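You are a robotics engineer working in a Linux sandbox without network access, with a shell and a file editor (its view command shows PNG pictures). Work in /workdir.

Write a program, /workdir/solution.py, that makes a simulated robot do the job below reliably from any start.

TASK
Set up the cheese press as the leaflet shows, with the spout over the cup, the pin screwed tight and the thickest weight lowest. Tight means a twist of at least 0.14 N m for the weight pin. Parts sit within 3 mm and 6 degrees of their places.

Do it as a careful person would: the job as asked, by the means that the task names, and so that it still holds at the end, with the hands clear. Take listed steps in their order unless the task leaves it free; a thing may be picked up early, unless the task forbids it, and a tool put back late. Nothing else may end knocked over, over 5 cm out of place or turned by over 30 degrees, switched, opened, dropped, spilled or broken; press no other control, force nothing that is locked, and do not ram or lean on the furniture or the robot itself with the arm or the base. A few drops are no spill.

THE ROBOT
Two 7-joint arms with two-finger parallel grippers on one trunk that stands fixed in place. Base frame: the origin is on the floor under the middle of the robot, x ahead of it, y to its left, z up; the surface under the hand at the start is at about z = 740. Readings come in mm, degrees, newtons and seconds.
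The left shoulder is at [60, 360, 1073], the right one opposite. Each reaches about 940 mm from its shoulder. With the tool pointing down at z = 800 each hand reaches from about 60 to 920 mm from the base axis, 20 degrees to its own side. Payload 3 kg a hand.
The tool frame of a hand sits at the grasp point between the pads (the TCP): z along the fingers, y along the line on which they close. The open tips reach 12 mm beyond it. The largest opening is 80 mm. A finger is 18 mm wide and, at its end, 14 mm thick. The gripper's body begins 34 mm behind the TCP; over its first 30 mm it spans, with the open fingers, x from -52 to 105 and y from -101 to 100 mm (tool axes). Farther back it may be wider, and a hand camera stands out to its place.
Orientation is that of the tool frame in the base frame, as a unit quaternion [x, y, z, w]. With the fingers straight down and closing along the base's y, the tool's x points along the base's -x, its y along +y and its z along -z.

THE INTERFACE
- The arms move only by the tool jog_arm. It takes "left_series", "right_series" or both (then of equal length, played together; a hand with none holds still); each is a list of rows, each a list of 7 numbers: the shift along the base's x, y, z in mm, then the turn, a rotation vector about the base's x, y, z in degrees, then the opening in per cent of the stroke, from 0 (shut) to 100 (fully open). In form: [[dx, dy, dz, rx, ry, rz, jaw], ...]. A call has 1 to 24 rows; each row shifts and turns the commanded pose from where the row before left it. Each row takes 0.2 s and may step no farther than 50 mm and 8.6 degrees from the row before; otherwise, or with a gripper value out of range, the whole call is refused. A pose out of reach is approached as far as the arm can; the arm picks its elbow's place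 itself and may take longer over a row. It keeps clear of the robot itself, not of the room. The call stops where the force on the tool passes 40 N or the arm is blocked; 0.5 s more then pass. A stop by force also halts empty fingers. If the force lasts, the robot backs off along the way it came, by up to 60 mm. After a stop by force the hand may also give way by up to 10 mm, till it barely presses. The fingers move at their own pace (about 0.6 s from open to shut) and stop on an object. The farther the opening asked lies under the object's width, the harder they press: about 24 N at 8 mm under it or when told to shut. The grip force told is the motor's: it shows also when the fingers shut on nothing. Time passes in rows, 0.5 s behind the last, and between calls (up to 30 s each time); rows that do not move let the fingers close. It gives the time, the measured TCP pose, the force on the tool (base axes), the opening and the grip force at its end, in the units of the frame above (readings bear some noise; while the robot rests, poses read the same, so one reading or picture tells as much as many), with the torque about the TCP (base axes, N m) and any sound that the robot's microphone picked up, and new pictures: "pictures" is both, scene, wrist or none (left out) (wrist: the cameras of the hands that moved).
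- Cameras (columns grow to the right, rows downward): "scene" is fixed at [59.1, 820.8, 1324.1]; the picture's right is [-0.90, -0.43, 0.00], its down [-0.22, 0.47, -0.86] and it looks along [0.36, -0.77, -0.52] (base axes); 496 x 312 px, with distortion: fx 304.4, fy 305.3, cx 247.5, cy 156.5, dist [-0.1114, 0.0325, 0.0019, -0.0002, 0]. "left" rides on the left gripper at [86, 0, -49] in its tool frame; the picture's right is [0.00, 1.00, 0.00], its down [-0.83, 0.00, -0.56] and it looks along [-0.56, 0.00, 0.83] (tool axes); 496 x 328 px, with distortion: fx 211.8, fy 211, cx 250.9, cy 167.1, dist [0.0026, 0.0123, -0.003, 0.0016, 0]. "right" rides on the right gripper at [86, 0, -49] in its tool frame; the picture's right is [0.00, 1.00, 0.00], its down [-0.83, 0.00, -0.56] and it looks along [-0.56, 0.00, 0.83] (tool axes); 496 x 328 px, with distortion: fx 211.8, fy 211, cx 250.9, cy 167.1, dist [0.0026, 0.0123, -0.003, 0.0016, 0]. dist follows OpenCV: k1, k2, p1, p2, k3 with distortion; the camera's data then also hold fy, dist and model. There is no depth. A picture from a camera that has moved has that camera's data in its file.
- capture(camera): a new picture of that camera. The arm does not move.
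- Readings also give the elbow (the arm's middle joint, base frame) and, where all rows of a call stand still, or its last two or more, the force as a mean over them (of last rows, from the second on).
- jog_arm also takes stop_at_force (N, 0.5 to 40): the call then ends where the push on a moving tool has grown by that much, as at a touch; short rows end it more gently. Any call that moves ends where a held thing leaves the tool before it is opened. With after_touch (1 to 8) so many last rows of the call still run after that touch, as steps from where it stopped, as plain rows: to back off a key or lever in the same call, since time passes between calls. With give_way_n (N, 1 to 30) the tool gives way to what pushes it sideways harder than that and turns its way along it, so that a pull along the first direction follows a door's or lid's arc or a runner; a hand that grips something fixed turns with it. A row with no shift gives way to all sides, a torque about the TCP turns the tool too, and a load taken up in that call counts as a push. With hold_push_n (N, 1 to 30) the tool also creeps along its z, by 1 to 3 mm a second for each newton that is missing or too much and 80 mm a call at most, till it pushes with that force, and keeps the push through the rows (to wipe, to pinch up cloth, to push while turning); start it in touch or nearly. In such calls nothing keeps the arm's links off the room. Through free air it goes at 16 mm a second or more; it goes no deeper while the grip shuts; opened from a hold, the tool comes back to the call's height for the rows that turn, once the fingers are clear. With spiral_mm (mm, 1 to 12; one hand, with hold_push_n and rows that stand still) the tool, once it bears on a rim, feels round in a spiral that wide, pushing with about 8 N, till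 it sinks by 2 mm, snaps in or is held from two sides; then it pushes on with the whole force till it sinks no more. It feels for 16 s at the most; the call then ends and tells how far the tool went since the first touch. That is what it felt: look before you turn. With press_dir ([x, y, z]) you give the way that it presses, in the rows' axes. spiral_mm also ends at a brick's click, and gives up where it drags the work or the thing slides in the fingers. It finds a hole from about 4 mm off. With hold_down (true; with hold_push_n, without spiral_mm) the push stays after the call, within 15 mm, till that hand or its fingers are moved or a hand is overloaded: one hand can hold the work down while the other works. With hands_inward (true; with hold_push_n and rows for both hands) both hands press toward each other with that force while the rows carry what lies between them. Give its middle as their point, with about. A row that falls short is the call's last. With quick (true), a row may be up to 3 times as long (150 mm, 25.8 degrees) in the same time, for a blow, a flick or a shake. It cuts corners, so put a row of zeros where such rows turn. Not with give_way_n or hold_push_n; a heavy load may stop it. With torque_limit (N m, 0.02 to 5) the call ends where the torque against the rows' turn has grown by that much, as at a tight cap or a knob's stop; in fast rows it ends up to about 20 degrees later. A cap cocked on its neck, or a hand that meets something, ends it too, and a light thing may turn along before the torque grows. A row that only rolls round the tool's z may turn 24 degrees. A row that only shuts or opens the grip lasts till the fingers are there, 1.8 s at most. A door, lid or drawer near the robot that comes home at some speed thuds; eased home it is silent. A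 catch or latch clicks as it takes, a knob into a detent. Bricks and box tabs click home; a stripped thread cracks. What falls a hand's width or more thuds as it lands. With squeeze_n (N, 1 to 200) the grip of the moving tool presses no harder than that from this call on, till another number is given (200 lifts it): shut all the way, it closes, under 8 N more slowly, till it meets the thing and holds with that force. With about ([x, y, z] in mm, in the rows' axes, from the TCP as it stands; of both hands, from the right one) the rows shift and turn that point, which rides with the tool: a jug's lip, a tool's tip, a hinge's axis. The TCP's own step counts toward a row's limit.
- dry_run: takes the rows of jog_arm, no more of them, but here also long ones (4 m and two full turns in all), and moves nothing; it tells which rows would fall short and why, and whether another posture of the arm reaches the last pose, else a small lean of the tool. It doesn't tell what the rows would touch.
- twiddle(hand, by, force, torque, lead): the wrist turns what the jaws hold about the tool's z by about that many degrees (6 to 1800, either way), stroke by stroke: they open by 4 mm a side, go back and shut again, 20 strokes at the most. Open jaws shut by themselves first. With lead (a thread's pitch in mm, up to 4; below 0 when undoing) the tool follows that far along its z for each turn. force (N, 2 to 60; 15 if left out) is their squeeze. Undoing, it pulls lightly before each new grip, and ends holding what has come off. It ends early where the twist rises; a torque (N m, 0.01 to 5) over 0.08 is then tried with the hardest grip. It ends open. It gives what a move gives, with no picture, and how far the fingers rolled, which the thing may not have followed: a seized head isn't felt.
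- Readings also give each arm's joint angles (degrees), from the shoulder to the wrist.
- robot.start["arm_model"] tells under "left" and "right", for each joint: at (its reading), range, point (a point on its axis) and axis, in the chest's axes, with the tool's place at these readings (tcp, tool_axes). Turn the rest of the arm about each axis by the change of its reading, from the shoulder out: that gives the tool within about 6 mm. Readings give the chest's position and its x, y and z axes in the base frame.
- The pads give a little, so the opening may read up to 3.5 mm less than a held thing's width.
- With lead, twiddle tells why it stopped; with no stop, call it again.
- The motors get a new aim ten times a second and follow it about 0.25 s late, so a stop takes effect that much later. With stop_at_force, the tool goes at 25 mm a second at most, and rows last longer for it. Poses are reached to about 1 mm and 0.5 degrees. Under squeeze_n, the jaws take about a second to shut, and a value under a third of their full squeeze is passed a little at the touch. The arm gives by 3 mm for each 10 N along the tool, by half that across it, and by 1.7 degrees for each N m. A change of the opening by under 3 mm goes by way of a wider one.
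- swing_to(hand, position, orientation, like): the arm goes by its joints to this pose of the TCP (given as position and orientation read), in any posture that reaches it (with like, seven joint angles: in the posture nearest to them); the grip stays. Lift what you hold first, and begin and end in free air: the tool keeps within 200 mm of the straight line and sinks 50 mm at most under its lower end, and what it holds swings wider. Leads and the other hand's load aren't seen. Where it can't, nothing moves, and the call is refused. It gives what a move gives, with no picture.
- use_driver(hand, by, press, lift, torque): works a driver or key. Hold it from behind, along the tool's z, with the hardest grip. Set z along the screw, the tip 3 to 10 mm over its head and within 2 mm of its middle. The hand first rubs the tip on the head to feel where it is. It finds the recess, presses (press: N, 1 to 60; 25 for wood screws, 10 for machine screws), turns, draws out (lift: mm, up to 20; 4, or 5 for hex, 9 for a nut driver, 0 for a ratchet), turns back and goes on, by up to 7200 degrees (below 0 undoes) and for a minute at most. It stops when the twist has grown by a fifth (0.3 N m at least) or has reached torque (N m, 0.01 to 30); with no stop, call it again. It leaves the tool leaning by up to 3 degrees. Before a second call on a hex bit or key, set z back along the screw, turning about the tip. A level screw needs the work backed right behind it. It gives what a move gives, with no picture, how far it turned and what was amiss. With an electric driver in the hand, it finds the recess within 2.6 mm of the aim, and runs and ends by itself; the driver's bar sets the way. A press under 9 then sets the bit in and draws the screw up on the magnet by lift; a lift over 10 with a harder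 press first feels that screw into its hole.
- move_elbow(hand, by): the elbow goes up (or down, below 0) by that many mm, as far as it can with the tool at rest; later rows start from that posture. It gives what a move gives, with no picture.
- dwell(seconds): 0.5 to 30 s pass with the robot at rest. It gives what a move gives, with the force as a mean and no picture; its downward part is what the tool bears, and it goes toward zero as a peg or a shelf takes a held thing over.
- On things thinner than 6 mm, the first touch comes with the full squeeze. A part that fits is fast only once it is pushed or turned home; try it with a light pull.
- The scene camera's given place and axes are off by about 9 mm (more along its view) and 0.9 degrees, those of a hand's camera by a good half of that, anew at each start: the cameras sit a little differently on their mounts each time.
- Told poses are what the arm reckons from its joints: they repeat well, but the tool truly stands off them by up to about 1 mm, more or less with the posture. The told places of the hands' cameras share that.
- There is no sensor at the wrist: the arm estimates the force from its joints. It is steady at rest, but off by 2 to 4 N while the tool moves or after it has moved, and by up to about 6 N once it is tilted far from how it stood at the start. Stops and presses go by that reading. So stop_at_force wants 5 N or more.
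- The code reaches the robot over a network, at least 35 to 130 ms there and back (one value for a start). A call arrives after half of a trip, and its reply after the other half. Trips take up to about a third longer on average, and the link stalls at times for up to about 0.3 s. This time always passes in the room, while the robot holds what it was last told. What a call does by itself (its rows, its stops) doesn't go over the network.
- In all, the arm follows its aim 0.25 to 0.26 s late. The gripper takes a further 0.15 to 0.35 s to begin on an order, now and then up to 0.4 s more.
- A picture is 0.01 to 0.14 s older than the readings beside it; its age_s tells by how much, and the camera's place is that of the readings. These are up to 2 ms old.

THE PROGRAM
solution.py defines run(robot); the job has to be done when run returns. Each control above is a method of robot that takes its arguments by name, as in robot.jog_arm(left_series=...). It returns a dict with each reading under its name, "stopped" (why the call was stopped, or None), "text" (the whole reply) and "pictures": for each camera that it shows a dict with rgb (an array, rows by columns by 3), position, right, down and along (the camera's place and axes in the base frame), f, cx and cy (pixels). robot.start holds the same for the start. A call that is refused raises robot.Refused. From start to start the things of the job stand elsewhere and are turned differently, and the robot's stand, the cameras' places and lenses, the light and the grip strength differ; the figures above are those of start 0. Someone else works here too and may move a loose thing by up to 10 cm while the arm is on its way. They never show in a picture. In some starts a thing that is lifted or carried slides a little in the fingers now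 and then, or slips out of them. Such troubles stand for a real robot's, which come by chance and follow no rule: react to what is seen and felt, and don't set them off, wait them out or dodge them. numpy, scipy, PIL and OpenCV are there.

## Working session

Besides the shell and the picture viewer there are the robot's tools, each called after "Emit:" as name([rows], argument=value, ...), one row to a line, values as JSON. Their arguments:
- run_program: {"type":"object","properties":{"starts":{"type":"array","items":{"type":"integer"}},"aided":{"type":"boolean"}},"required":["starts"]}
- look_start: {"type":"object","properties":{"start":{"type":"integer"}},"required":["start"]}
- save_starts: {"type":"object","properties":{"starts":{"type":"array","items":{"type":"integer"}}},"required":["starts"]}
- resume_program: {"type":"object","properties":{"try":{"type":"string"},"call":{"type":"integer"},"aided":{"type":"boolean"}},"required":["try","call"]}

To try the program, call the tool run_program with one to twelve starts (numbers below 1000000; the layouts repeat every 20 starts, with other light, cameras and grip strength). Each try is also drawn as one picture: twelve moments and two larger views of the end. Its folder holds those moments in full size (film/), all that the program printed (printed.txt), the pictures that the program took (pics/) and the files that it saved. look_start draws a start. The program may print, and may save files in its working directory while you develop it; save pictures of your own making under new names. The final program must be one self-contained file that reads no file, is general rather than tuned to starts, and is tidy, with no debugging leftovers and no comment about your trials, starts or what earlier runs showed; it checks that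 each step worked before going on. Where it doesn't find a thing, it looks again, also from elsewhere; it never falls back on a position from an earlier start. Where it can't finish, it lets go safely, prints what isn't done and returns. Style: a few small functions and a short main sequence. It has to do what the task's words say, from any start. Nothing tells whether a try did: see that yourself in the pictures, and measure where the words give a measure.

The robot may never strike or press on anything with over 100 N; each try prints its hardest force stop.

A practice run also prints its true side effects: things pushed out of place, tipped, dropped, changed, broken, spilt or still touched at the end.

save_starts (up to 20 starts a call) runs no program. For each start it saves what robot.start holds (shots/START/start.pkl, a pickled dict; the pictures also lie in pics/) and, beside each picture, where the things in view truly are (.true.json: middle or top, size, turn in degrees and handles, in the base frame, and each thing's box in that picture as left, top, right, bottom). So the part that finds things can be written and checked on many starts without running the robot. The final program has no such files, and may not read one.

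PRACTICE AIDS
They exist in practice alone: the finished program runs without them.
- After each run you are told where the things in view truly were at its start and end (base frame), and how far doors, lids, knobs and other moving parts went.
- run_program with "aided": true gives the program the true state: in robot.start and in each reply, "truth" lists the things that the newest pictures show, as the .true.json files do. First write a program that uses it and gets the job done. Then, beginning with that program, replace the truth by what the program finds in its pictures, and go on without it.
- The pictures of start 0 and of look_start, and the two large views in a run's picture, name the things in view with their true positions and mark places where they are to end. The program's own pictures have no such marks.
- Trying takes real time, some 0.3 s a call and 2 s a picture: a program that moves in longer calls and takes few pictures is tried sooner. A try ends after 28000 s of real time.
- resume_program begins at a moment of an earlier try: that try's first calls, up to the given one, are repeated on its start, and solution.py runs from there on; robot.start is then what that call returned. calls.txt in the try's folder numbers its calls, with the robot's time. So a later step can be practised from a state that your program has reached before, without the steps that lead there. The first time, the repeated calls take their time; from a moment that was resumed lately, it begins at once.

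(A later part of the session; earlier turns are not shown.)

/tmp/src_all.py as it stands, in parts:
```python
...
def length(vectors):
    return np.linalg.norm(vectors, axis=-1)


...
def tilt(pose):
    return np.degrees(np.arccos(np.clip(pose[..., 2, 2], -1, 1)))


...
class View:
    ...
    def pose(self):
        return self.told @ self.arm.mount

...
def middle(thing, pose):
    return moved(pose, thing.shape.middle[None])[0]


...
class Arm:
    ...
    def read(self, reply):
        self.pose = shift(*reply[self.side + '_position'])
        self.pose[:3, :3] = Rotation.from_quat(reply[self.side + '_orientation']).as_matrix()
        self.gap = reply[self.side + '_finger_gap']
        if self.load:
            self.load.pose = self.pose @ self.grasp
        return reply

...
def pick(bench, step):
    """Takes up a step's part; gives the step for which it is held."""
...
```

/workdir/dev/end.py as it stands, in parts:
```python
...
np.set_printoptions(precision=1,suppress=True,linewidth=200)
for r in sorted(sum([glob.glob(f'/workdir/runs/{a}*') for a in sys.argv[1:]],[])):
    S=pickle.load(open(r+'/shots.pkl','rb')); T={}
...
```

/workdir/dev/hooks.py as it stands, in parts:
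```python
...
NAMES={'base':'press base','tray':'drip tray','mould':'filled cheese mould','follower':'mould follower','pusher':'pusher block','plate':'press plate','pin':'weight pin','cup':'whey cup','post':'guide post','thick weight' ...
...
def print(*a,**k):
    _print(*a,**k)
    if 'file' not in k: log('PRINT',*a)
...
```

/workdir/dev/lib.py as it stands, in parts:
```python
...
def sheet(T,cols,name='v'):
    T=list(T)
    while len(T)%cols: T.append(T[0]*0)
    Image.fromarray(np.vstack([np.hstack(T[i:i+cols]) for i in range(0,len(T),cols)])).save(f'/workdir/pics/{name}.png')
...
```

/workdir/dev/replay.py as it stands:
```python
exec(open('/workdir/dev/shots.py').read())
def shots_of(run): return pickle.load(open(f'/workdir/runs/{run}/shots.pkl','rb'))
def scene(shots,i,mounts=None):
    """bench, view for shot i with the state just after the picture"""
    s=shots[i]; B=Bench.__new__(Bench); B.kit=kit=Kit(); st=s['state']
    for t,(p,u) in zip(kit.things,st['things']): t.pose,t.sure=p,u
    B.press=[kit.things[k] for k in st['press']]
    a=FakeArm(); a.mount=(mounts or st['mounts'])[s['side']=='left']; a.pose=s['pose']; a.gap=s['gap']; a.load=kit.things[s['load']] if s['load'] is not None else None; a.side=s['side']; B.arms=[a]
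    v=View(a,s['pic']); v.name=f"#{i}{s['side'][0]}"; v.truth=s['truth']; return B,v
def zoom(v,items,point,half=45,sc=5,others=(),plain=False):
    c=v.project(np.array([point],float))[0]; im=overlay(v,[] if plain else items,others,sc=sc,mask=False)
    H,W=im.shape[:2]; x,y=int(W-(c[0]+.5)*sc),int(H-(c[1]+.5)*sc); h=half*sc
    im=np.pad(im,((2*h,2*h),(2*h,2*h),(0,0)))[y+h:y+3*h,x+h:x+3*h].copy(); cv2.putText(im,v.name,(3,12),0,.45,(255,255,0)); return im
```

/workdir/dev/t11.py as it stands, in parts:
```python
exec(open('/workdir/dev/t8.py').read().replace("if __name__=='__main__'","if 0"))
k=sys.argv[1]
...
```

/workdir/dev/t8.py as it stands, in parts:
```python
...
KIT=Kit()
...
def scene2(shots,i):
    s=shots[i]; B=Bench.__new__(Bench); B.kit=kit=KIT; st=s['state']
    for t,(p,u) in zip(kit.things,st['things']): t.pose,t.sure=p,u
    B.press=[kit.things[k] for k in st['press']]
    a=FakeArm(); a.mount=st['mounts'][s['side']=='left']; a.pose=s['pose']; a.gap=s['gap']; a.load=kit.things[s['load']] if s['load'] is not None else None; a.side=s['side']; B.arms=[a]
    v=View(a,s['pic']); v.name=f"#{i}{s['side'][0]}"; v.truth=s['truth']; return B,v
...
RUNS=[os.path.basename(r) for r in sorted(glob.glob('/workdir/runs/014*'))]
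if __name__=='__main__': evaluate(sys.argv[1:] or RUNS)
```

```bash
cd /workdir; python3 dev/end.py 016_start49; sed -n '/DROP pin/,/STEP thick/p' runs/016_start49/log.txt | grep -v 'confirm plate' | sed 's/STOP stopped in row.*as far along as the tool got/STOP/' | cut -c1-170 | head -90
```

```text
016_start49 cup 1.4 tray 0.5/y0 mould 0.5 follower 0.5 block 0.5 plate 1.8/y-1 pin 1.8 thick 1.5 medium 1.5 thin 1.8 posts 0.5,1.8/t1,0.5,1.5/t1
[597 1064s 2147r] DROP pin at [ 592.7 -234.1  998.9] height 216
[600 1068s 2152r] PRINT pin: it slipped out of the fingers
[608 1080s 2171r]   search pin 3 True [ 594.2 -238.1  749.4] h0.0 t0.0 0.76 276 err=[-0.8 -1.1  1.4] tilt 0
[608 1080s 2172r]  plan pin direct right pitch 10
[610 1086s 2179r]   #147 confirm pin True [ 593.5 -238.6  749.1] h0.0 t0.0 d [-0.6 -0.5 -0.4] 0.67 155 err=[-1.5 -1.6  1.1] tilt 0
[614 1093s 2186r]   #148 confirm pin True [ 593.7 -238.   747.3] h0.0 t0.0 d [ 0.1  0.6 -1.8] 0.63 185 err=[-1.3 -1.  -0.7] tilt 0
[617 1097s 2191r]   #149 confirm pin True [ 593.7 -238.1  747.3] h0.0 t0.0 d [-0.  -0.1  0. ] 0.77 254 err=[-1.4 -1.1 -0.7] tilt 0
[621 1104s 2201r]   took pin 23.1
[624 1109s 2212r]   #150 inhand pin d [-0.4  1.1 -0.5] [ 0.2  0.2 -0. ] 0.77 254 err=[-1.2 -0.1 -0.5] tilt 0
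[627 1113s 2219r]   #151 inhand pin d [-3.7 -0.5  0.8] [ 0.8  9.7 -0. ] 0.80 246 err=[ 0.4 -0.3  0. ] tilt 0
[627 1113s 2219r]   approach again
[630 1116s 2225r]   #152 inhand pin d [ 0.6 -0.3 -1.1] [ 0.4  0.3 -0. ] 0.67 246 err=[-0.   0.6  0. ] tilt 10
[633 1120s 2233r]   #153 inhand pin d [-1.   0.8  0.7] [-0.6  0.1  0. ] 0.71 246 err=[0.4 0.8 0.4] tilt 10
[636 1124s 2240r]    jog_arm {'stop_at_force': 6} STOP
[637 1125s 2243r]    jog_arm {'stop_at_force': 6} STOP
[638 1126s 2245r]   inserted False off [ 0.4  0.6 16. ] F [-1.8, -0.7, -1.4]
[641 1128s 2250r]   #154 inhand pin d [-1.6 -0.4  0.9] [-0.3  3.   0. ] 0.74 198 err=[1.4 0.6 0. ] tilt 11
[644 1132s 2257r]   #155 inhand pin d [-1.7 -0.3  0.1] [-1.   2.2  0. ] 0.73 195 err=[ 1.4  1.9 -0.4] tilt 14
[647 1136s 2264r]    jog_arm {'stop_at_force': 6} STOP
[648 1138s 2267r]    jog_arm {'stop_at_force': 6} STOP
[649 1139s 2270r]   inserted False off [-0.1  0.  15.7] F [-2.1, 1.9, -0.6]
[652 1142s 2276r]   #156 inhand pin d [ 2.   1.1 -0.8] [ 0.3 -3.1 -0. ] 0.81 204 err=[ 1.6 -0.7  0.1] tilt 16
[655 1146s 2282r]   #157 inhand pin d [-1.8 -0.6  1.2] [ 1.6  4.5 -0. ] 0.78 197 err=[ 2.7 -0.2 -0.4] tilt 13
[658 1150s 2289r]    jog_arm {'stop_at_force': 6} STOP
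[659 1151s 2291r]    jog_arm {'stop_at_force': 6} STOP
[660 1152s 2293r]   inserted False off [ 0.9 -0.6 15.9] F [-0.5, 1.0, -1.3]
[663 1156s 2301r]   #158 inhand pin d [-0.6 -0.7  0.3] [-1.9 -0.2  0. ] 0.61 195 err=[ 1.8  2.8 -0.2] tilt 17
[666 1160s 2307r]   #159 inhand pin d [-0.4 -0.1  0.1] [-0.5  1.1  0. ] 0.64 194 err=[ 1.8  2.7 -0.2] tilt 17
[669 1164s 2313r]    jog_arm {'stop_at_force': 6} STOP
[670 1165s 2315r]    jog_arm {'stop_at_force': 6} STOP
[671 1166s 2318r]   inserted False off [-0.4  0.5 15.8] F [-1.7, 0.5, -1.1]
[674 1170s 2325r]   #160 inhand pin d [ 0.3  0.3 -0.2] [-0.5  0.5  0. ] 0.78 204 err=[ 3.  -0.8 -0.3] tilt 18
[677 1173s 2331r]   #161 inhand pin d [ 2.5  0.5 -0.6] [ 1.3 -6.1 -0.1] 0.78 197 err=[ 2.4 -0.6 -0. ] tilt 19
[680 1177s 2338r]    jog_arm {'stop_at_force': 6} STOP
[681 1178s 2341r]    jog_arm {'stop_at_force': 6} STOP
[682 1179s 2344r]   inserted False off [ 0.  -0.6 15.7] F [-2.9, 1.3, -2.1]
[685 1183s 2351r]   #162 inhand pin d [-2.3 -0.7  1. ] [-1.   4.8 -0.1] 0.67 195 err=[ 1.9  1.8 -0.7] tilt 12
[688 1187s 2358r]   #163 inhand pin d [-0.  0.  0.] [-0.4  1.3  0. ] 0.77 204 err=[ 2.   2.2 -0.1] tilt 18
[688 1187s 2358r]   approach again
[688 1187s 2358r] PRINT pin: it does not go in
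[692 1192s 2368r]   #164 inhand pin d [-0.1 -0.1 -0. ] [-0.1  0.3  0. ] 0.69 204 err=[ 3.4 -0.6 -0.1] tilt 18
[695 1196s 2375r]   #165 inhand pin d [-0.5 -0.1 -0.1] [0.  1.5 0. ] 0.75 204 err=[ 2.9 -1.2 -0.4] tilt 19
[698 1200s 2382r]    jog_arm {'stop_at_force': 6} STOP
[699 1201s 2385r]    jog_arm {'stop_at_force': 6} STOP
[700 1202s 2388r]   inserted False off [ 0.5 -0.5 15.7] F [-2.6, 1.2, -2.2]
[703 1206s 2396r]   #166 inhand pin d [ 0.8 -0.   0.1] [ 0.2 -2.  -0. ] 0.64 204 err=[ 0.6  2.4 -0.4] tilt 20
[706 1210s 2403r]   #167 inhand pin d [ 0.2  0.2 -0.1] [ 0.1 -0.3 -0. ] 0.76 204 err=[0.2 2.6 0.1] tilt 18
[709 1214s 2410r]    jog_arm {'stop_at_force': 6} STOP
[710 1215s 2414r]    jog_arm {'stop_at_force': 6} STOP
[711 1216s 2416r]   inserted False off [ 0.3 -0.1 15.8] F [-0.3, 1.9, -1.3]
[714 1220s 2425r]   #168 inhand pin d [ 2.3  0.2 -0.7] [ 1.3 -5.  -0. ] 0.82 205 err=[ 1.6 -0.8  0.1] tilt 18
[717 1224s 2432r]   #169 inhand pin d [ 0.4  0.1 -0.3] [ 0.1 -0.7 -0. ] 0.75 204 err=[ 1.4 -0.1  0.4] tilt 13
[720 1228s 2441r]    jog_arm {'stop_at_force': 6} STOP
[721 1229s 2444r]    jog_arm {'stop_at_force': 6} STOP
[722 1230s 2446r]   inserted False off [ 0.   0.2 16.1] F [-1.8, -0.5, -1.0]
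[725 1234s 2455r]   #170 inhand pin d [-0.2  0.5 -0.1] [ 0.2 -1.   0. ] 0.69 196 err=[0.2 1.1 0.6] tilt 12
[728 1238s 2462r]   #171 inhand pin d [ 0.1 -0.  -0.1] [0.1 0.  0. ] 0.75 196 err=[0.6 1.  0.8] tilt 11
[731 1241s 2469r]    jog_arm {'stop_at_force': 6} STOP
[732 1242s 2472r]    jog_arm {'stop_at_force': 6} STOP
[733 1243s 2475r]   inserted False off [-0.4 -0.2 16.3] F [-2.0, 0.9, -0.7]
[736 1246s 2481r]   #172 inhand pin d [ 0.6  0.3 -0.4] [0.2 0.1 0. ] 0.67 197 err=[-0.4  0.5  0.3] tilt 11
[739 1250s 2488r]   #173 inhand pin d [ 0.1 -0.1  0. ] [ 0.  -0.5  0. ] 0.55 200 err=[-0.1  0.3  0.1] tilt 11
[742 1254s 2496r]    jog_arm {'stop_at_force': 6} STOP
[743 1255s 2500r]    jog_arm {'stop_at_force': 6} STOP
[744 1256s 2503r]   inserted False off [ 0.1 -0.7 15.4] F [-1.7, 2.3, -1.6]
[747 1258s 2508r]   #174 inhand pin d [ 0.3 -0.3 -0.3] [ 0.1  0.4 -0. ] 0.66 200 err=[0.1 0.5 0.7] tilt 11
[750 1262s 2516r]   #175 inhand pin d [-0.6  0.2  0.8] [-0.  -0.8  0. ] 0.69 251 err=[0.2 0.6 0.1] tilt 11
[753 1266s 2523r]    jog_arm {'stop_at_force': 6} STOP
[754 1268s 2527r]    jog_arm {'stop_at_force': 6} STOP
[755 1269s 2529r]   inserted False off [ 0.7 -0.5 15.4] F [-2.7, 1.2, -1.0]
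[758 1271s 2535r]   #176 inhand pin d [-1.4 -0.1  0.4] [-0.2  3.3  0. ] 0.76 196 err=[1.4 1.4 0.2] tilt 11
[761 1275s 2542r]   #177 inhand pin d [-0.3 -0.1  0.1] [0.1 0.6 0. ] 0.73 198 err=[ 1.2  0.9 -0.1] tilt 14
[764 1279s 2550r]    jog_arm {'stop_at_force': 6} STOP
[765 1280s 2553r]    jog_arm {'stop_at_force': 6} STOP
[766 1281s 2555r]   inserted False off [ 0.2 -0.6 15.5] F [-0.6, 1.1, -1.0]
[766 1281s 2555r] PRINT pin: it does not go in
[769 1286s 2565r]   #178 inhand pin d [ 5.4 -0.  -2. ] [1.2 5.3 0.1] 0.64 226 err=[-3.6  0.2 -0.4] tilt 14
[769 1286s 2565r]   #178 confirm board True [485.4 201.4 740. ] h-1.9 t0.0 d [0. 0. 0.] 0.93 579 err=[ 0.4 -0.6 -4. ] tilt 0 yaw 0.1
[772 1290s 2572r]   #179 inhand pin d [-4.3 -0.3  1.2] [-1.3 -7.3  0. ] 0.74 205 err=[ 1.7 -0.4  0.9] tilt 19
[772 1290s 2572r]   #179 confirm board True [485.4 201.4 740. ] h-1.9 t0.0 d [0. 0. 0.] 0.88 516 err=[ 0.4 -0.6 -4. ] tilt 0 yaw 0.1
[774 1294s 2579r]    jog_arm {'stop_at_force': 7} STOP
[776 1295s 2582r]   #180 inhand pin d [ 4.9 -0.1 -0.2] [ -0.3 -11.5   0. ] 0.79 253 err=[-0.6 -0.1 -0.2] tilt 12
[776 1295s 2582r]   #180 confirm board True [485.4 201.4 740. ] h-1.9 t0.0 d [0. 0. 0.] 0.88 449 err=[ 0.4 -0.6 -4. ] tilt 0 yaw 0.1
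[776 1295s 2582r]   approach again
[779 1300s 2592r]   #181 inhand pin d [ 0.4  0.1 -0.1] [ 0.1 -0.   0. ] 0.64 264 err=[-1.  -1.5 -0.5] tilt 0
[779 1300s 2592r]   #181 confirm board True [485.4 201.4 740. ] h-1.9 t0.0 d [0. 0. 0.] 0.59 503 err=[ 0.4 -0.6 -4. ] tilt 0 yaw 0.1
[783 1306s 2603r]   #182 inhand pin d [ 0.5  0.1 -0.1] [ 0.1 -0.3 -0. ] 0.75 255 err=[-1.  -0.9 -0.1] tilt 1
[783 1306s 2603r]   #182 confirm board True [485.4 201.4 740. ] h-1.9 t0.0 d [0. 0. 0.] 0.48 386 err=[ 0.4 -0.6 -4. ] tilt 0 yaw 0.1
[785 1308s 2607r]    jog_arm {'stop_at_force': 7} STOP
[786 1309s 2609r]    jog_arm {'stop_at_force': 7} STOP
```

```bash
cd /workdir && for s in 40 54; do grep -B12 -m1 'cannot be set down' runs/016_start$s/log.txt | cut -c1-170; echo; done; grep -h DROP runs/016*/log.txt | awk '{print $5,$NF}' | tr '\n' ' '
```

```text
[169 313s 856r] DROP post at [ 580.2 -217.8  991.9] height 95
[172 318s 862r] PRINT post: it slipped out of the fingers
[180 329s 882r]   search post 3 True [ 612.8 -353.2  755. ] h123.7 t90.1 0.69 563 err=[  2.   -1.7 -11.1] tilt 82
[191 350s 910r]   #53 confirm post True [ 611.6 -351.5  753.6] h123.9 t89.1 d [-1.3  1.7 -1.4] 0.82 241 err=[  0.6  -0.2 -11. ] tilt 82
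[191 350s 952r]  plan post VIA [ 554.2 -352.3  754.8] h-92.5 t90.0 right pitch 90
[194 375s 976r]   #54 confirm post True [ 614.5 -350.4  754. ] h125.1 t89.4 d [3.  1.1 0.4] 0.90 347 err=[  2.1   0.  -11. ] tilt 82
[197 378s 982r]   #55 confirm post True [ 614.9 -350.3  755. ] h125.2 t90.0 d [0.3 0.1 1. ] 0.76 419 err=[  2.4   0.  -11.1] tilt 82
[200 382s 987r]   #56 confirm post True [ 615.4 -349.6  755.1] h125.4 t90.0 d [0.6 0.7 0.1] 0.65 512 err=[  2.6   0.5 -11. ] tilt 82
[204 388s 995r]   took post 12.5
[207 396s 1008r]   #57 inhand post d [  1.   -0.3 -10.9] [-1.7 -7.   0. ] 0.79 406 err=[-0.6  0.3  1.4] tilt 82
[207 396s 1008r]   #57 confirm board True [ 464.5 -344.4  740. ] h-2.5 t0.0 d [0. 0. 0.] 0.95 1065 err=[  1.5   0.6 -10. ] tilt 0 yaw -0.5
[207 396s 1008r]   approach again
[207 396s 1008r] PRINT post: the post cannot be set down from this grip

[221 632s 1870r]  plan post VIA [487.2 318.2 754.8] h6.0 t90.0 left pitch 90
[227 677s 1918r]   #75 confirm post True [ 478.1 -290.2  743.5] h109.4 t87.1 d [ 1.5  1.4 -0.2] 0.67 206 err=[-4.5 10.8 -7. ] tilt 90
[231 682s 1925r]   #76 confirm post True [ 478.  -290.2  743.1] h109.2 t86.7 d [-0.1 -0.  -0.4] 0.51 241 err=[-4.3 10.9 -7. ] tilt 90
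[235 688s 1937r]   took post 12.7
[238 694s 1950r]   #77 inhand post d [-14.1  -1.1  -3. ] [ 0.2 -0.4 -0. ] 0.65 97 err=[-2.6  1.6 -3.9] tilt 94
[238 694s 1950r]   #77 confirm board True [492.7 228.3 740. ] h6.0 t0.0 d [0. 0. 0.] 0.60 877 err=[-0.3  1.3 -4. ] tilt 0 yaw 0.0
[238 694s 1950r]   approach again
[240 696s 1954r]   #78 inhand post d [-1.7  0.4  0.6] [-0.   2.7 -0. ] 0.70 110 err=[-3.6  1.6 -9.2] tilt 93
[240 696s 1954r]   #78 confirm board True [492.7 228.3 740. ] h6.0 t0.0 d [0. 0. 0.] 0.49 840 err=[-0.3  1.3 -4. ] tilt 0 yaw 0.0
[243 699s 1962r]   #79 inhand post d [ 7.8  0.1 -3.7] [ 0.3 -9.4 -0. ] 0.71 65 err=[4.2 2.6 8.9] tilt 95
[243 699s 1962r]   #79 confirm board True [492.7 228.3 740. ] h6.0 t0.0 d [0. 0. 0.] 0.46 836 err=[-0.3  1.3 -4. ] tilt 0 yaw 0.0
[243 699s 1962r]   approach again
[243 699s 1962r] PRINT post: the post cannot be set down from this grip

cup 95 post 95 post 95 cup 196 post 95 post 95 cup 96 post 196 post 217 cup 196 post 95 post 196 cup 109 post 196 post 102 cup 95 post 196 post 95 cup 129 post 95 post 95 tray 199 mould 95 follower 152 pusher 200 plate 216 pin 216 thin 160 cup 95 post 95 post 196 cup 95 post 95 post 172 cup 129 post 196 post 95 
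```

```bash
cd /workdir && cat > dev/t14.py <<'EOF'
exec(open('/workdir/dev/t8.py').read().replace("if __name__=='__main__'","if 0"))
for run in sorted(sum([glob.glob(f'/workdir/runs/{a}*') for a in sys.argv[1:]],[])):
    run=os.path.basename(run); S=shots_of(run); last=None
    for i,s in enumerate(S):
        if s['load'] is None: last=None; continue
        t=KIT.things[s['load']]
        if last!=s['load']: g0=s['grasp0']; first=True
        else: first=False
        last=s['load']
        c=[x for x in s['truth'] or [] if x['name']==NAMES[t.name]]
        if not c: continue
        P=s['pose']@g0; m=middle(t,P); x=min(c,key=lambda x:length(m-x['centre'])); e=(x['centre']-m)@s['pose'][:3,:3]
        est=s['state']['things'][s['load']][0]
        if length(e)>2.8 or abs(x['tilt']-tilt(P))>2.2 or abs(x['tilt']-tilt(est))>2.2:
            print(run,i,t.name,'first' if first else '     ','true-pick(tool)',e.round(1),'tilt true',x['tilt'],'pick %.0f est %.0f'%(tilt(P),tilt(est)),'est err',(middle(t,est)-x['centre']).round(1))
EOF
python3 dev/t14.py 014 015
```

```text
014_start10 54 tray first true-pick(tool) [1.7 2.5 2.3] tilt true 2 pick 0 est 2 est err [-0.2  0.4  0.7]
014_start10 55 tray       true-pick(tool) [1.7 2.6 2.2] tilt true 0 pick 1 est 0 est err [-0.2  0.4  0.5]
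014_start10 56 tray       true-pick(tool) [1.3 2.4 2.6] tilt true 0 pick 2 est 0 est err [ 0.1 -0.   0.8]
014_start12 20 cup       true-pick(tool) [ 2.1  0.2 -2.3] tilt true 2 pick 2 est 1 est err [1.2 0.  0.1]
014_start12 21 cup       true-pick(tool) [ 2.1  0.4 -1.9] tilt true 1 pick 1 est 0 est err [ 1.1 -0.2  0.6]
014_start12 50 tray first true-pick(tool) [ 2.  -0.4  2.3] tilt true 2 pick 0 est 2 est err [-0.7  0.2 -0.1]
014_start12 51 tray       true-pick(tool) [ 2.2 -0.7  3. ] tilt true 1 pick 2 est 1 est err [-0.8 -0.   0.6]
014_start12 52 tray       true-pick(tool) [ 2.5 -0.2  3.1] tilt true 0 pick 2 est 0 est err [-0.3  0.3  0.8]
014_start17 48 tray first true-pick(tool) [0.8 2.6 2.7] tilt true 1 pick 0 est 1 est err [-1.8 -0.8  1.1]
014_start17 49 tray       true-pick(tool) [0.4 1.4 4.3] tilt true 0 pick 1 est 0 est err [-0.5 -0.   1.8]
014_start17 50 tray       true-pick(tool) [1.3 2.4 3. ] tilt true 0 pick 1 est 0 est err [-1.6 -0.6  0.8]
014_start6 50 tray first true-pick(tool) [ 2.5 -0.8  2.7] tilt true 2 pick 0 est 2 est err [-0.7 -0.   1.2]
014_start6 51 tray       true-pick(tool) [ 2.7 -1.   2.7] tilt true 0 pick 1 est 0 est err [-1.   0.1  1.2]
014_start6 52 tray       true-pick(tool) [ 3.1 -1.3  2.4] tilt true 0 pick 2 est 0 est err [-1.1 -0.2  0.6]
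014_start8 18 cup first true-pick(tool) [ 1.5  0.6 -4.1] tilt true 0 pick 0 est 1 est err [ 0.6  0.3 -1.5]
014_start8 19 cup       true-pick(tool) [ 1.8  0.5 -3.6] tilt true 1 pick 1 est 0 est err [ 0.8  0.4 -0.8]
014_start8 20 cup       true-pick(tool) [ 1.7  0.7 -4.3] tilt true 1 pick 1 est 0 est err [ 0.8  0.2 -1.5]
014_start8 24 post first true-pick(tool) [-3.  -0.5  1.6] tilt true 1 pick 0 est 1 est err [-0.5  0.  -1. ]
014_start8 25 post       true-pick(tool) [-3.2 -0.3  1. ] tilt true 0 pick 1 est 0 est err [-0.1  0.1 -1.7]
015_start12 50 tray first true-pick(tool) [2.5 0.6 6.1] tilt true 5 pick 0 est 5 est err [ 0.3 -1.9  0.8]
015_start12 51 tray       true-pick(tool) [2.4 1.8 5.3] tilt true 0 pick 5 est 0 est err [-0.2 -1.   1. ]
015_start12 52 tray       true-pick(tool) [ 3.2  2.2 13.8] tilt true 2 pick 4 est 0 est err [-0.4 -0.8  9.6]
015_start12 53 tray       true-pick(tool) [ 3.3  3.  16.8] tilt true 4 pick 5 est 4 est err [ 0.4 -1.4  1.4]
015_start12 54 tray       true-pick(tool) [ 3.9  2.6 17.2] tilt true 0 pick 6 est 0 est err [ 0.6 -2.1  1.7]
015_start12 55 tray       true-pick(tool) [ 3.2  2.4 17. ] tilt true 0 pick 6 est 0 est err [ 0.8 -1.5  1.3]
015_start20 47 tray first true-pick(tool) [3. 2. 3.] tilt true 2 pick 0 est 2 est err [ 0.9 -0.7  1.7]
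015_start20 48 tray       true-pick(tool) [2.8 2.  2.2] tilt true 0 pick 2 est 0 est err [ 0.9 -0.8  0.9]
015_start20 49 tray       true-pick(tool) [3.  1.8 2.1] tilt true 1 pick 1 est 1 est err [ 1.  -0.9  0.9]
015_start20 61 follower       true-pick(tool) [-1.  -0.   4.2] tilt true 0 pick 0 est 1 est err [-0.1 -0.6  2. ]
015_start22 47 tray first true-pick(tool) [-2.9  1.3  3. ] tilt true 0 pick 0 est 0 est err [-0.4  0.4  2.2]
015_start22 48 tray       true-pick(tool) [-2.9  1.3  3. ] tilt true 0 pick 1 est 0 est err [-0.5  0.3  2.1]
015_start22 49 tray       true-pick(tool) [-3.1  1.3  3.3] tilt true 1 pick 1 est 0 est err [-0.4  0.6  2.4]
015_start23 46 tray first true-pick(tool) [ 1.8 -1.6  2.5] tilt true 1 pick 0 est 1 est err [-0.3 -0.7  0.9]
015_start23 47 tray       true-pick(tool) [ 2.  -1.1  2.6] tilt true 0 pick 1 est 0 est err [ 0.4 -0.2  1. ]
015_start23 48 tray       true-pick(tool) [ 1.6 -1.   3.1] tilt true 0 pick 2 est 0 est err [ 0.5 -0.8  1.3]
015_start23 98 thin weight       true-pick(tool) [ 0.6  0.5 -0.4] tilt true 0 pick 2 est 0 est err [0.1 0.4 0.3]
015_start24 45 tray first true-pick(tool) [2.7 2.  3.2] tilt true 2 pick 0 est 2 est err [2.  0.6 1.1]
015_start24 46 tray       true-pick(tool) [2.9 1.9 4.5] tilt true 0 pick 2 est 1 est err [2.1 1.  1.8]
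015_start24 47 tray       true-pick(tool) [3.3 1.2 4.1] tilt true 0 pick 2 est 0 est err [2.7 0.5 1.4]
015_start25 57 tray first true-pick(tool) [ 1.7 -0.9  3.6] tilt true 3 pick 0 est 2 est err [ 0.4 -1.   0.6]
015_start25 58 tray       true-pick(tool) [ 1.6 -1.   3.8] tilt true 0 pick 2 est 0 est err [-0.  -1.1  1. ]
015_start25 59 tray       true-pick(tool) [ 1.2 -0.7  3.6] tilt true 0 pick 2 est 0 est err [ 1.2 -1.6  1.2]
015_start25 63 mould first true-pick(tool) [-0.9 -2.1  2.4] tilt true 0 pick 0 est 0 est err [ 0.6 -0.7  0.2]
015_start25 65 mould       true-pick(tool) [-0.3 -2.3  2. ] tilt true 0 pick 1 est 0 est err [ 0.8 -1.4 -0.1]
015_start27 37 post first true-pick(tool) [ 0.2  0.7 12.4] tilt true 0 pick 0 est 1 est err [ 0.2 -0.1  0.5]
015_start27 38 post       true-pick(tool) [-0.5  0.9 12.3] tilt true 0 pick 0 est 0 est err [-0.6 -1.   0.8]
015_start27 39 post       true-pick(tool) [-0.4  1.2 12.5] tilt true 0 pick 0 est 0 est err [-0.5 -1.1  1.3]
015_start27 49 tray first true-pick(tool) [2.7 0.7 1.9] tilt true 2 pick 0 est 2 est err [ 1.3 -0.9  1.3]
015_start27 50 tray       true-pick(tool) [2.4 1.1 2.1] tilt true 0 pick 2 est 1 est err [ 1.3 -0.   1.3]
015_start27 51 tray       true-pick(tool) [2.4 0.9 2. ] tilt true 1 pick 2 est 1 est err [ 1.3 -0.2  1.2]
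015_start29 52 tray first true-pick(tool) [-1.8  2.1  1.4] tilt true 0 pick 0 est 0 est err [0.3 0.4 1.6]
015_start29 53 tray       true-pick(tool) [-1.6  2.3  1.3] tilt true 0 pick 0 est 0 est err [0.1 0.4 1.5]
015_start29 54 tray       true-pick(tool) [-1.4  2.4  1.5] tilt true 0 pick 0 est 0 est err [0.1 0.5 1.7]
015_start31 45 tray first true-pick(tool) [2.8 1.9 3. ] tilt true 2 pick 0 est 2 est err [ 1.1 -0.1  1.6]
015_start31 46 tray       true-pick(tool) [2.5 1.2 3. ] tilt true 0 pick 2 est 0 est err [1.9 0.1 1.6]
015_start31 47 tray       true-pick(tool) [3.  1.  2.9] tilt true 0 pick 2 est 0 est err [ 2.6 -0.1  1.4]
015_start35 49 tray first true-pick(tool) [0.1 0.9 2.9] tilt true 2 pick 0 est 2 est err [ 1.5 -1.2  1.3]
015_start35 51 tray       true-pick(tool) [0.7 0.9 3.5] tilt true 1 pick 2 est 0 est err [ 1.9 -1.4  1.7]
```

```bash
cd /workdir && cat > dev/t15.py <<'EOF'
exec(open('/workdir/dev/t8.py').read().replace("if __name__=='__main__'","if 0"))
S=shots_of(sys.argv[1]); T=[]
for i in map(int,sys.argv[2:]):
    B,v=scene2(S,i); t=B.arms[0].load; s=S[i]; c=middle(t,t.pose); half=int(t.shape.radius*211/length(c-v.pose[:3,3])*1.1); sc=max(1,round(150/half))
    for items,plain in (([],True),([(t,s['pose']@s['grasp0'])],False),([(t,t.pose)],False)):
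        T.append(cv2.resize(zoom(v,items,c,half,sc,plain=plain),(300,300)))
n=len(T)//3; sheet([T[3*j+k] for k in range(3) for j in range(n)],n)
EOF
python3 dev/t15.py 016_start49 150 151 152 153
```

```text
(no output)
```

View /workdir/pics/v.png

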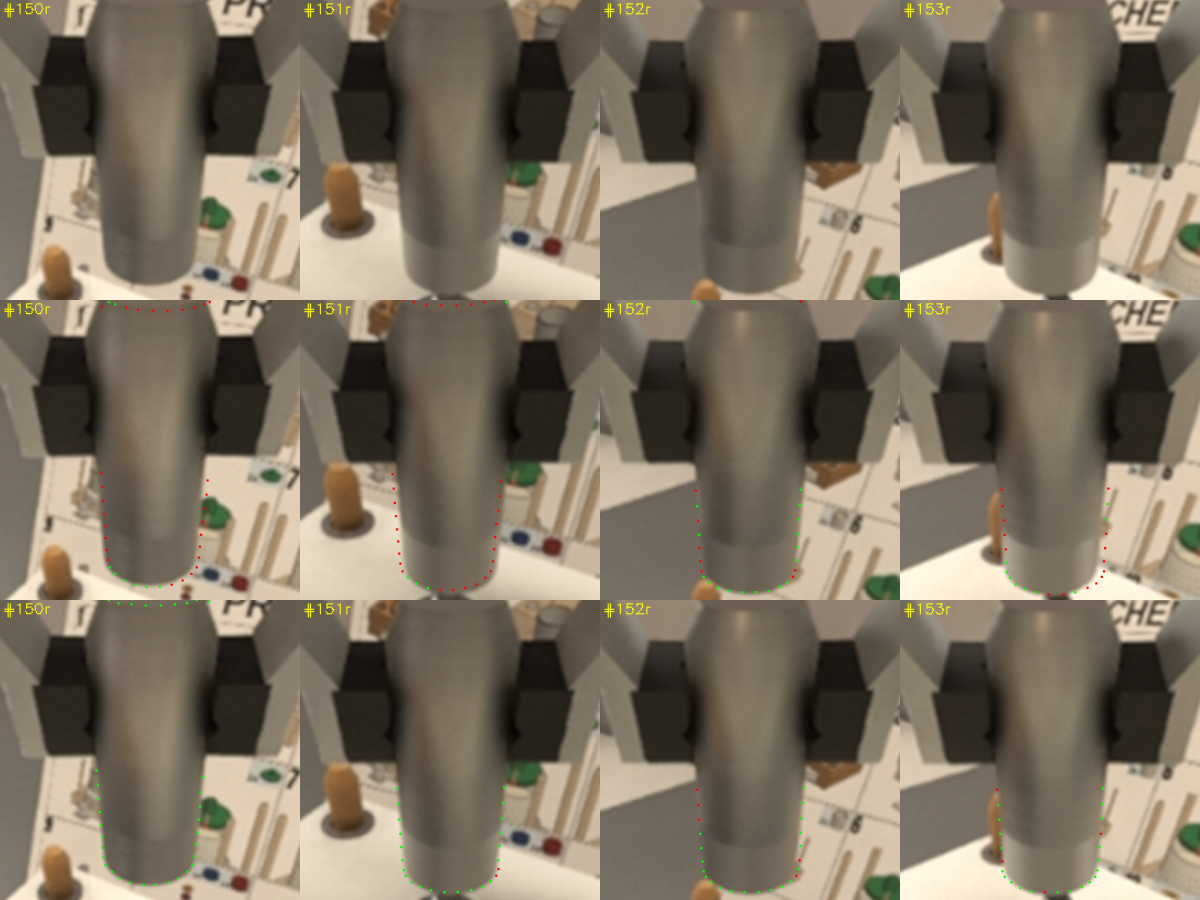

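```bash
cd /workdir && ls && wc -l src/* && cat src/a_geometry.py src/b_parts.py
```

```text
__pycache__
dev
pics
runs
shots
solution.py
src
start0
survey.py
survey.txt
survey2.py
  167 src/a_geometry.py
  109 src/b_parts.py
  277 src/c_vision.py
  193 src/d_arm.py
  119 src/e_plan.py
  201 src/f_bench.py
  242 src/g_job.py
 1308 total
"""Sets up the cheese press in the order of its leaflet.

Lengths are in mm and angles in degrees; a pose is a 4 x 4 matrix. The wrist cameras find the
parts by matching their shapes to edges. Grips and paths are chosen against the same shapes.
"""
import copy
import functools
import typing

import cv2
import numpy as np
from scipy.spatial.transform import Rotation

DOWN = np.diag([-1., 1., -1., 1.])      # the tool with its fingers straight down
TABLE = 740.
AREA = (190, 1000, -760, 700)           # where on the table things may stand


class Trouble(Exception):
    """A step went wrong."""


# ---------------------------------------------------------------- geometry

def shift(x=0., y=0., z=0.):
    pose = np.eye(4)
    pose[:3, 3] = x, y, z
    return pose


def turn(x=0., y=0., z=0.):
    pose = np.eye(4)
    pose[:3, :3] = Rotation.from_rotvec([x, y, z], degrees=True).as_matrix()
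    return pose


def nudge(step):
    """The pose for three shifts and a rotation vector."""
    return shift(*step[:3]) @ turn(*step[3:])


def rotvec(pose):
    return Rotation.from_matrix(pose[..., :3, :3]).as_rotvec(degrees=True)


inverse = np.linalg.inv


def length(vectors):
    return np.linalg.norm(vectors, axis=-1)


def unit(vectors):
    return vectors / (length(vectors)[..., None] + 1e-9)


def moved(pose, points):
    """Points (..., n, 3) carried by poses (..., 4, 4)."""
    return points @ np.swapaxes(pose[..., :3, :3], -1, -2) + pose[..., None, :3, 3]


def apart(pose, other):
    return length((pose - other)[..., :3, 3])


def angle_between(pose, other):
    return length(rotvec(pose @ inverse(other)))


def raised(poses, heights):
    return poses + np.multiply.outer(heights, shift(z=1) - np.eye(4))


def wrapped(angle, period=360.):
    return (angle + period / 2) % period - period / 2


def heading(pose):
    """The turn about the vertical, told by the pose's y axis."""
    return np.degrees(np.arctan2(-pose[..., 0, 1], pose[..., 1, 1]))


def tilt(pose):
    return np.degrees(np.arccos(np.clip(pose[..., 2, 2], -1, 1)))


def levelled(pose):
    return shift(*pose[:3, 3]) @ turn(z=heading(pose))


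def revolved(*profile, x=0., y=0.):
    """The faces swept by a line of (radius, height) points, given from the foot up the outside."""
    radius, z = np.array(profile, float).T[:, :, None]
    angles = np.linspace(0, 2 * np.pi, 4 * int(4.5 + radius.max() / 8) + 1)
    grid = np.stack([x + radius * np.cos(angles), y + radius * np.sin(angles), z + 0 * angles], -1)
    return np.stack([grid[:-1, :-1], grid[:-1, 1:], grid[1:, 1:], grid[1:, :-1]], 2).reshape(-1, 4, 3)


def solid(low, high):
    """The faces between a bottom and a top, each of four corners counterclockwise."""
    sides = [[low[i - 1], low[i], high[i], high[i - 1]] for i in range(4)]
    return np.array([low[::-1], high, *sides], float)


def rectangle(x0, x1, y0, y1, z):
    return [(x0, y0, z), (x1, y0, z), (x1, y1, z), (x0, y1, z)]


def block(x0, x1, y0, y1, z0, z1):
    return solid(rectangle(x0, x1, y0, y1, z0), rectangle(x0, x1, y0, y1, z1))


def copies(faces, *angles):
    return np.vstack([moved(turn(z=angle), faces) for angle in angles])


def thinned(points, step):
    """About one of the points for each cube of that size."""
    return points[np.unique(np.round(points / step), axis=0, return_index=True)[1]]


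class Shape:
    """Flat faces, with points all over them and short pieces of their edges."""

    def __init__(self, *solids):
        self.faces = faces = np.vstack(solids)
        self.normals = unit(np.cross(faces[:, 2] - faces[:, 0], faces[:, 3] - faces[:, 1]))
        sides, points = {}, []
        for face, normal in zip(faces, self.normals):
            ends = np.roll(face, -1, 0)
            for a, b in zip(face, ends):
                if length(a - b) > .01:
                    sides.setdefault(tuple(np.round(a + b + .001, 1)), [a, b]).append(normal)
            across, along = (length(ends - face).reshape(2, 2).max(0) / 2.5).astype(int) + 2
            points.append(np.linspace(np.linspace(face[0], face[1], across),
                                      np.linspace(face[3], face[2], across), along).reshape(-1, 3))
        self.skin = np.vstack(points)
        self.sparse = thinned(self.skin, 5)
        pieces = []
        for a, b, *normals in sides.values():
            count = int(length(b - a) / 4) + 1
            sharp = len(normals) == 1 or normals[0] @ normals[1] < .85
            pieces += [[a + (i + .5) / count * (b - a), (b - a) / count, normals[0], normals[-1], [sharp] * 3]
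                       for i in range(count)]
        self.pieces = np.array(pieces)
        self.middle = (self.skin.min(0) + self.skin.max(0)) / 2
        self.radius = length(self.skin - self.middle).max()
        self.width = np.ptp(self.skin[:, :2], axis=0).min()

    def hides(self, eye, points):
        """Which of the points lie behind the shape, seen from the eye."""
        front = np.einsum('fi,fi->f', self.normals, eye - self.faces[:, 0]) > 0
        corners, normals, rays = self.faces[front] - eye, self.normals[front], points - eye
        hit = rays @ normals.T < np.einsum('fi,fi->f', normals, corners[:, 0]) - .6
        for i in range(4):
            hit &= rays @ np.cross(corners[:, i - 1], corners[:, i]).T <= 1e-6
        return hit.any(1)

    def outline(self, eye):
        """The middles and spans of the edge pieces that show from the eye."""
        middles, spans = self.pieces[:, 0], self.pieces[:, 1]
        facing = (np.einsum('eki,ei->ek', self.pieces[:, 2:4], eye - middles) > 0).sum(1)
        shown = np.flatnonzero((facing == 1) | (facing == 2) & (self.pieces[:, 4, 0] > 0))
        shown = shown[~self.hides(eye, middles[shown])]
        return middles[shown], spans[shown]


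# ---------------------------------------------------------------- the things on the table

SOCKETS = [(x, y) for x in (45, -45) for y in (75, -75)]
CUP_RING = -103.5
BOARD = 8.


class Thing:
    """A thing with its shape (origin in the middle of its foot) and, once it is found, its pose.

    period: the turn about its own axis after which it looks the same, 0 if it is round.
    pinch: the radius and the height at which the fingers take it, its width there and their opening.
    """

    def __init__(self, name, shape, colour='plain', period=0, pinch=None, topples=False):
        self.name, self.shape, self.colour, self.period = name, shape, colour, period
        self.pinch, self.topples = pinch, topples
        self.pose = None
        self.sure = False       # whether it is known to be at that pose


def base():
    shape = Shape(block(-68, 68, -95, 95, 28, 50), block(-65, 65, -92, 92, 0, 28),
                  revolved((65.2, 50), (65.2, 54), (61.3, 54), (61.3, 50)),
                  *[revolved((11.8, 50.7), (8, 50.7), x=x, y=y) for x, y in SOCKETS],
                  block(-136.5, -68, -33, 33, 0, 3.5),
                  revolved((27, 3.5), (27, 7), (24.4, 7), (24.4, 3.5), x=CUP_RING))
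    return Thing('base', shape, 'wood', period=360)


def leaflet():
    return Thing('leaflet', Shape(solid(rectangle(0, 193, -210, 210, 0), rectangle(135, 137, -210, 210, 265))),
                 period=360)


def board():
    return Thing('board', Shape(block(-170, 170, -165, 165, 0, BOARD)), period=360)


def tray():
    shape = Shape(revolved((0, 0), (58.5, 0), (60, 19), (57.8, 19), (56.5, 3.5), (0, 3.5)),
                  block(-93, -59, -7, 7, 3.7, 6), block(-96, -59, 7, 9.5, 3.7, 15), block(-96, -59, -9.5, -7, 3.7, 15),
                  copies(block(50.5, 56, -2, 2, 3.5, 10), 45, 135, 225, 315))
    return Thing('tray', shape, period=360, pinch=(58.8, 17, 2.5, 12))


def plate():
    shape = Shape(block(-64, 64, -95, 95, 0, 14), revolved((12, 14), (12, 33), (3.5, 33), (3.5, 46), (0, 46)),
                  *[revolved((12, 14), (7.3, 13.5), x=x, y=y) for x, y in SOCKETS])
    return Thing('plate', shape, period=180, pinch=(0, 28, 24, 42))


def round_part(name, colour, profile, pinch, topples=False):
    return Thing(name, Shape(revolved(*profile)), colour, pinch=pinch, topples=topples)


def weight(name, colour, height):
    profile = [(13, 0), (29, 0), (29, height), (13.3, height), (13, 0)]
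    return round_part(name + ' weight', colour, profile, (0, height + 2, 58, 80))


class Kit:
    """All the things of the job."""

    def __init__(self):
        self.base, self.leaflet, self.tray, self.plate = base(), leaflet(), tray(), plate()
        self.boards = [board(), board()]
        self.holders = [Thing('holder', Shape(revolved((11, 0), (11, 20), (7.3, 20)))) for _ in SOCKETS]
        self.cup = round_part('cup', 'plain', [(0, 0), (23.2, 0), (26.7, 42), (25.4, 42), (22, 1.5), (0, 1.5)],
                              (0, 33, 52, 72), topples=True)
        self.posts = [round_part('post', 'wood', [(0, 0), (6.85, 0), (6.85, 165.5), (4, 172), (0, 172)],
                                 (0, 157, 14, 32), topples=True) for _ in SOCKETS]
        self.mould = round_part('mould', 'plain', [(0, 0), (45.5, 0), (46, 80), (43.3, 80), (43.3, 53.5), (0, 53.5)],
                                (44.6, 73, 4, 20), topples=True)
        self.follower = round_part('follower', 'green', [(0, 0), (41.3, 0), (42, 10), (11.5, 10), (11.3, 34), (0, 34)],
                                   (0, 26, 23, 40))
        self.pusher = round_part('pusher', 'wood', [(0, 0), (23, 0), (23, 38.5), (21.2, 40), (0, 40)],
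                                 (0, 32, 46, 64), topples=True)
        self.pin = round_part('pin', 'plain', [(0, 8), (5, 0), (12, 0), (12, 52), (9.2, 58), (0, 58)],
                              (0, 42, 24, 42), topples=True)
        self.weights = [weight('thick', 'red', 30), weight('medium', 'blue', 18), weight('thin', 'yellow', 12)]
        self.things = [self.base, self.leaflet, *self.boards, self.plate, self.mould, self.tray, self.follower,
                       *self.weights, *self.posts, *self.holders, self.pusher, self.cup, self.pin]

    def known(self, *but):
        return [thing for thing in self.things if thing.pose is not None and thing not in but]


def fingers(gap):
    """The faces of both fingers in the tool frame."""
    inner = gap / 2
    shank = solid(rectangle(-10, 10, inner + 10, inner + 28, -34), rectangle(-9, 9, inner + 1, inner + 17, -9))
    return copies(np.vstack([block(-9, 9, inner, inner + 14, -9, 12), shank]), 0, 180)


@functools.cache
def finger_points(opening):
    return thinned(Shape(fingers(opening)).skin, 3)


def hand_points():
    """Points on the hand behind the fingers: body, side block, camera, its stalk, the wrist and its lug."""
    shape = Shape(block(-22, 22, -102, 102, -64, -34), block(-30, 30, -103, 103, -110, -64),
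                  block(-52, -22, -16, 16, -83, -45), block(78, 111, -14, 14, -84, -50),
                  block(30, 80, -5, 5, -100, -72), revolved((44, -160), (44, -110)),
                  block(-38, 38, -90, -20, -150, -110))
    return np.vstack([thinned(shape.skin, 9), shape.pieces[:, 0]])
```

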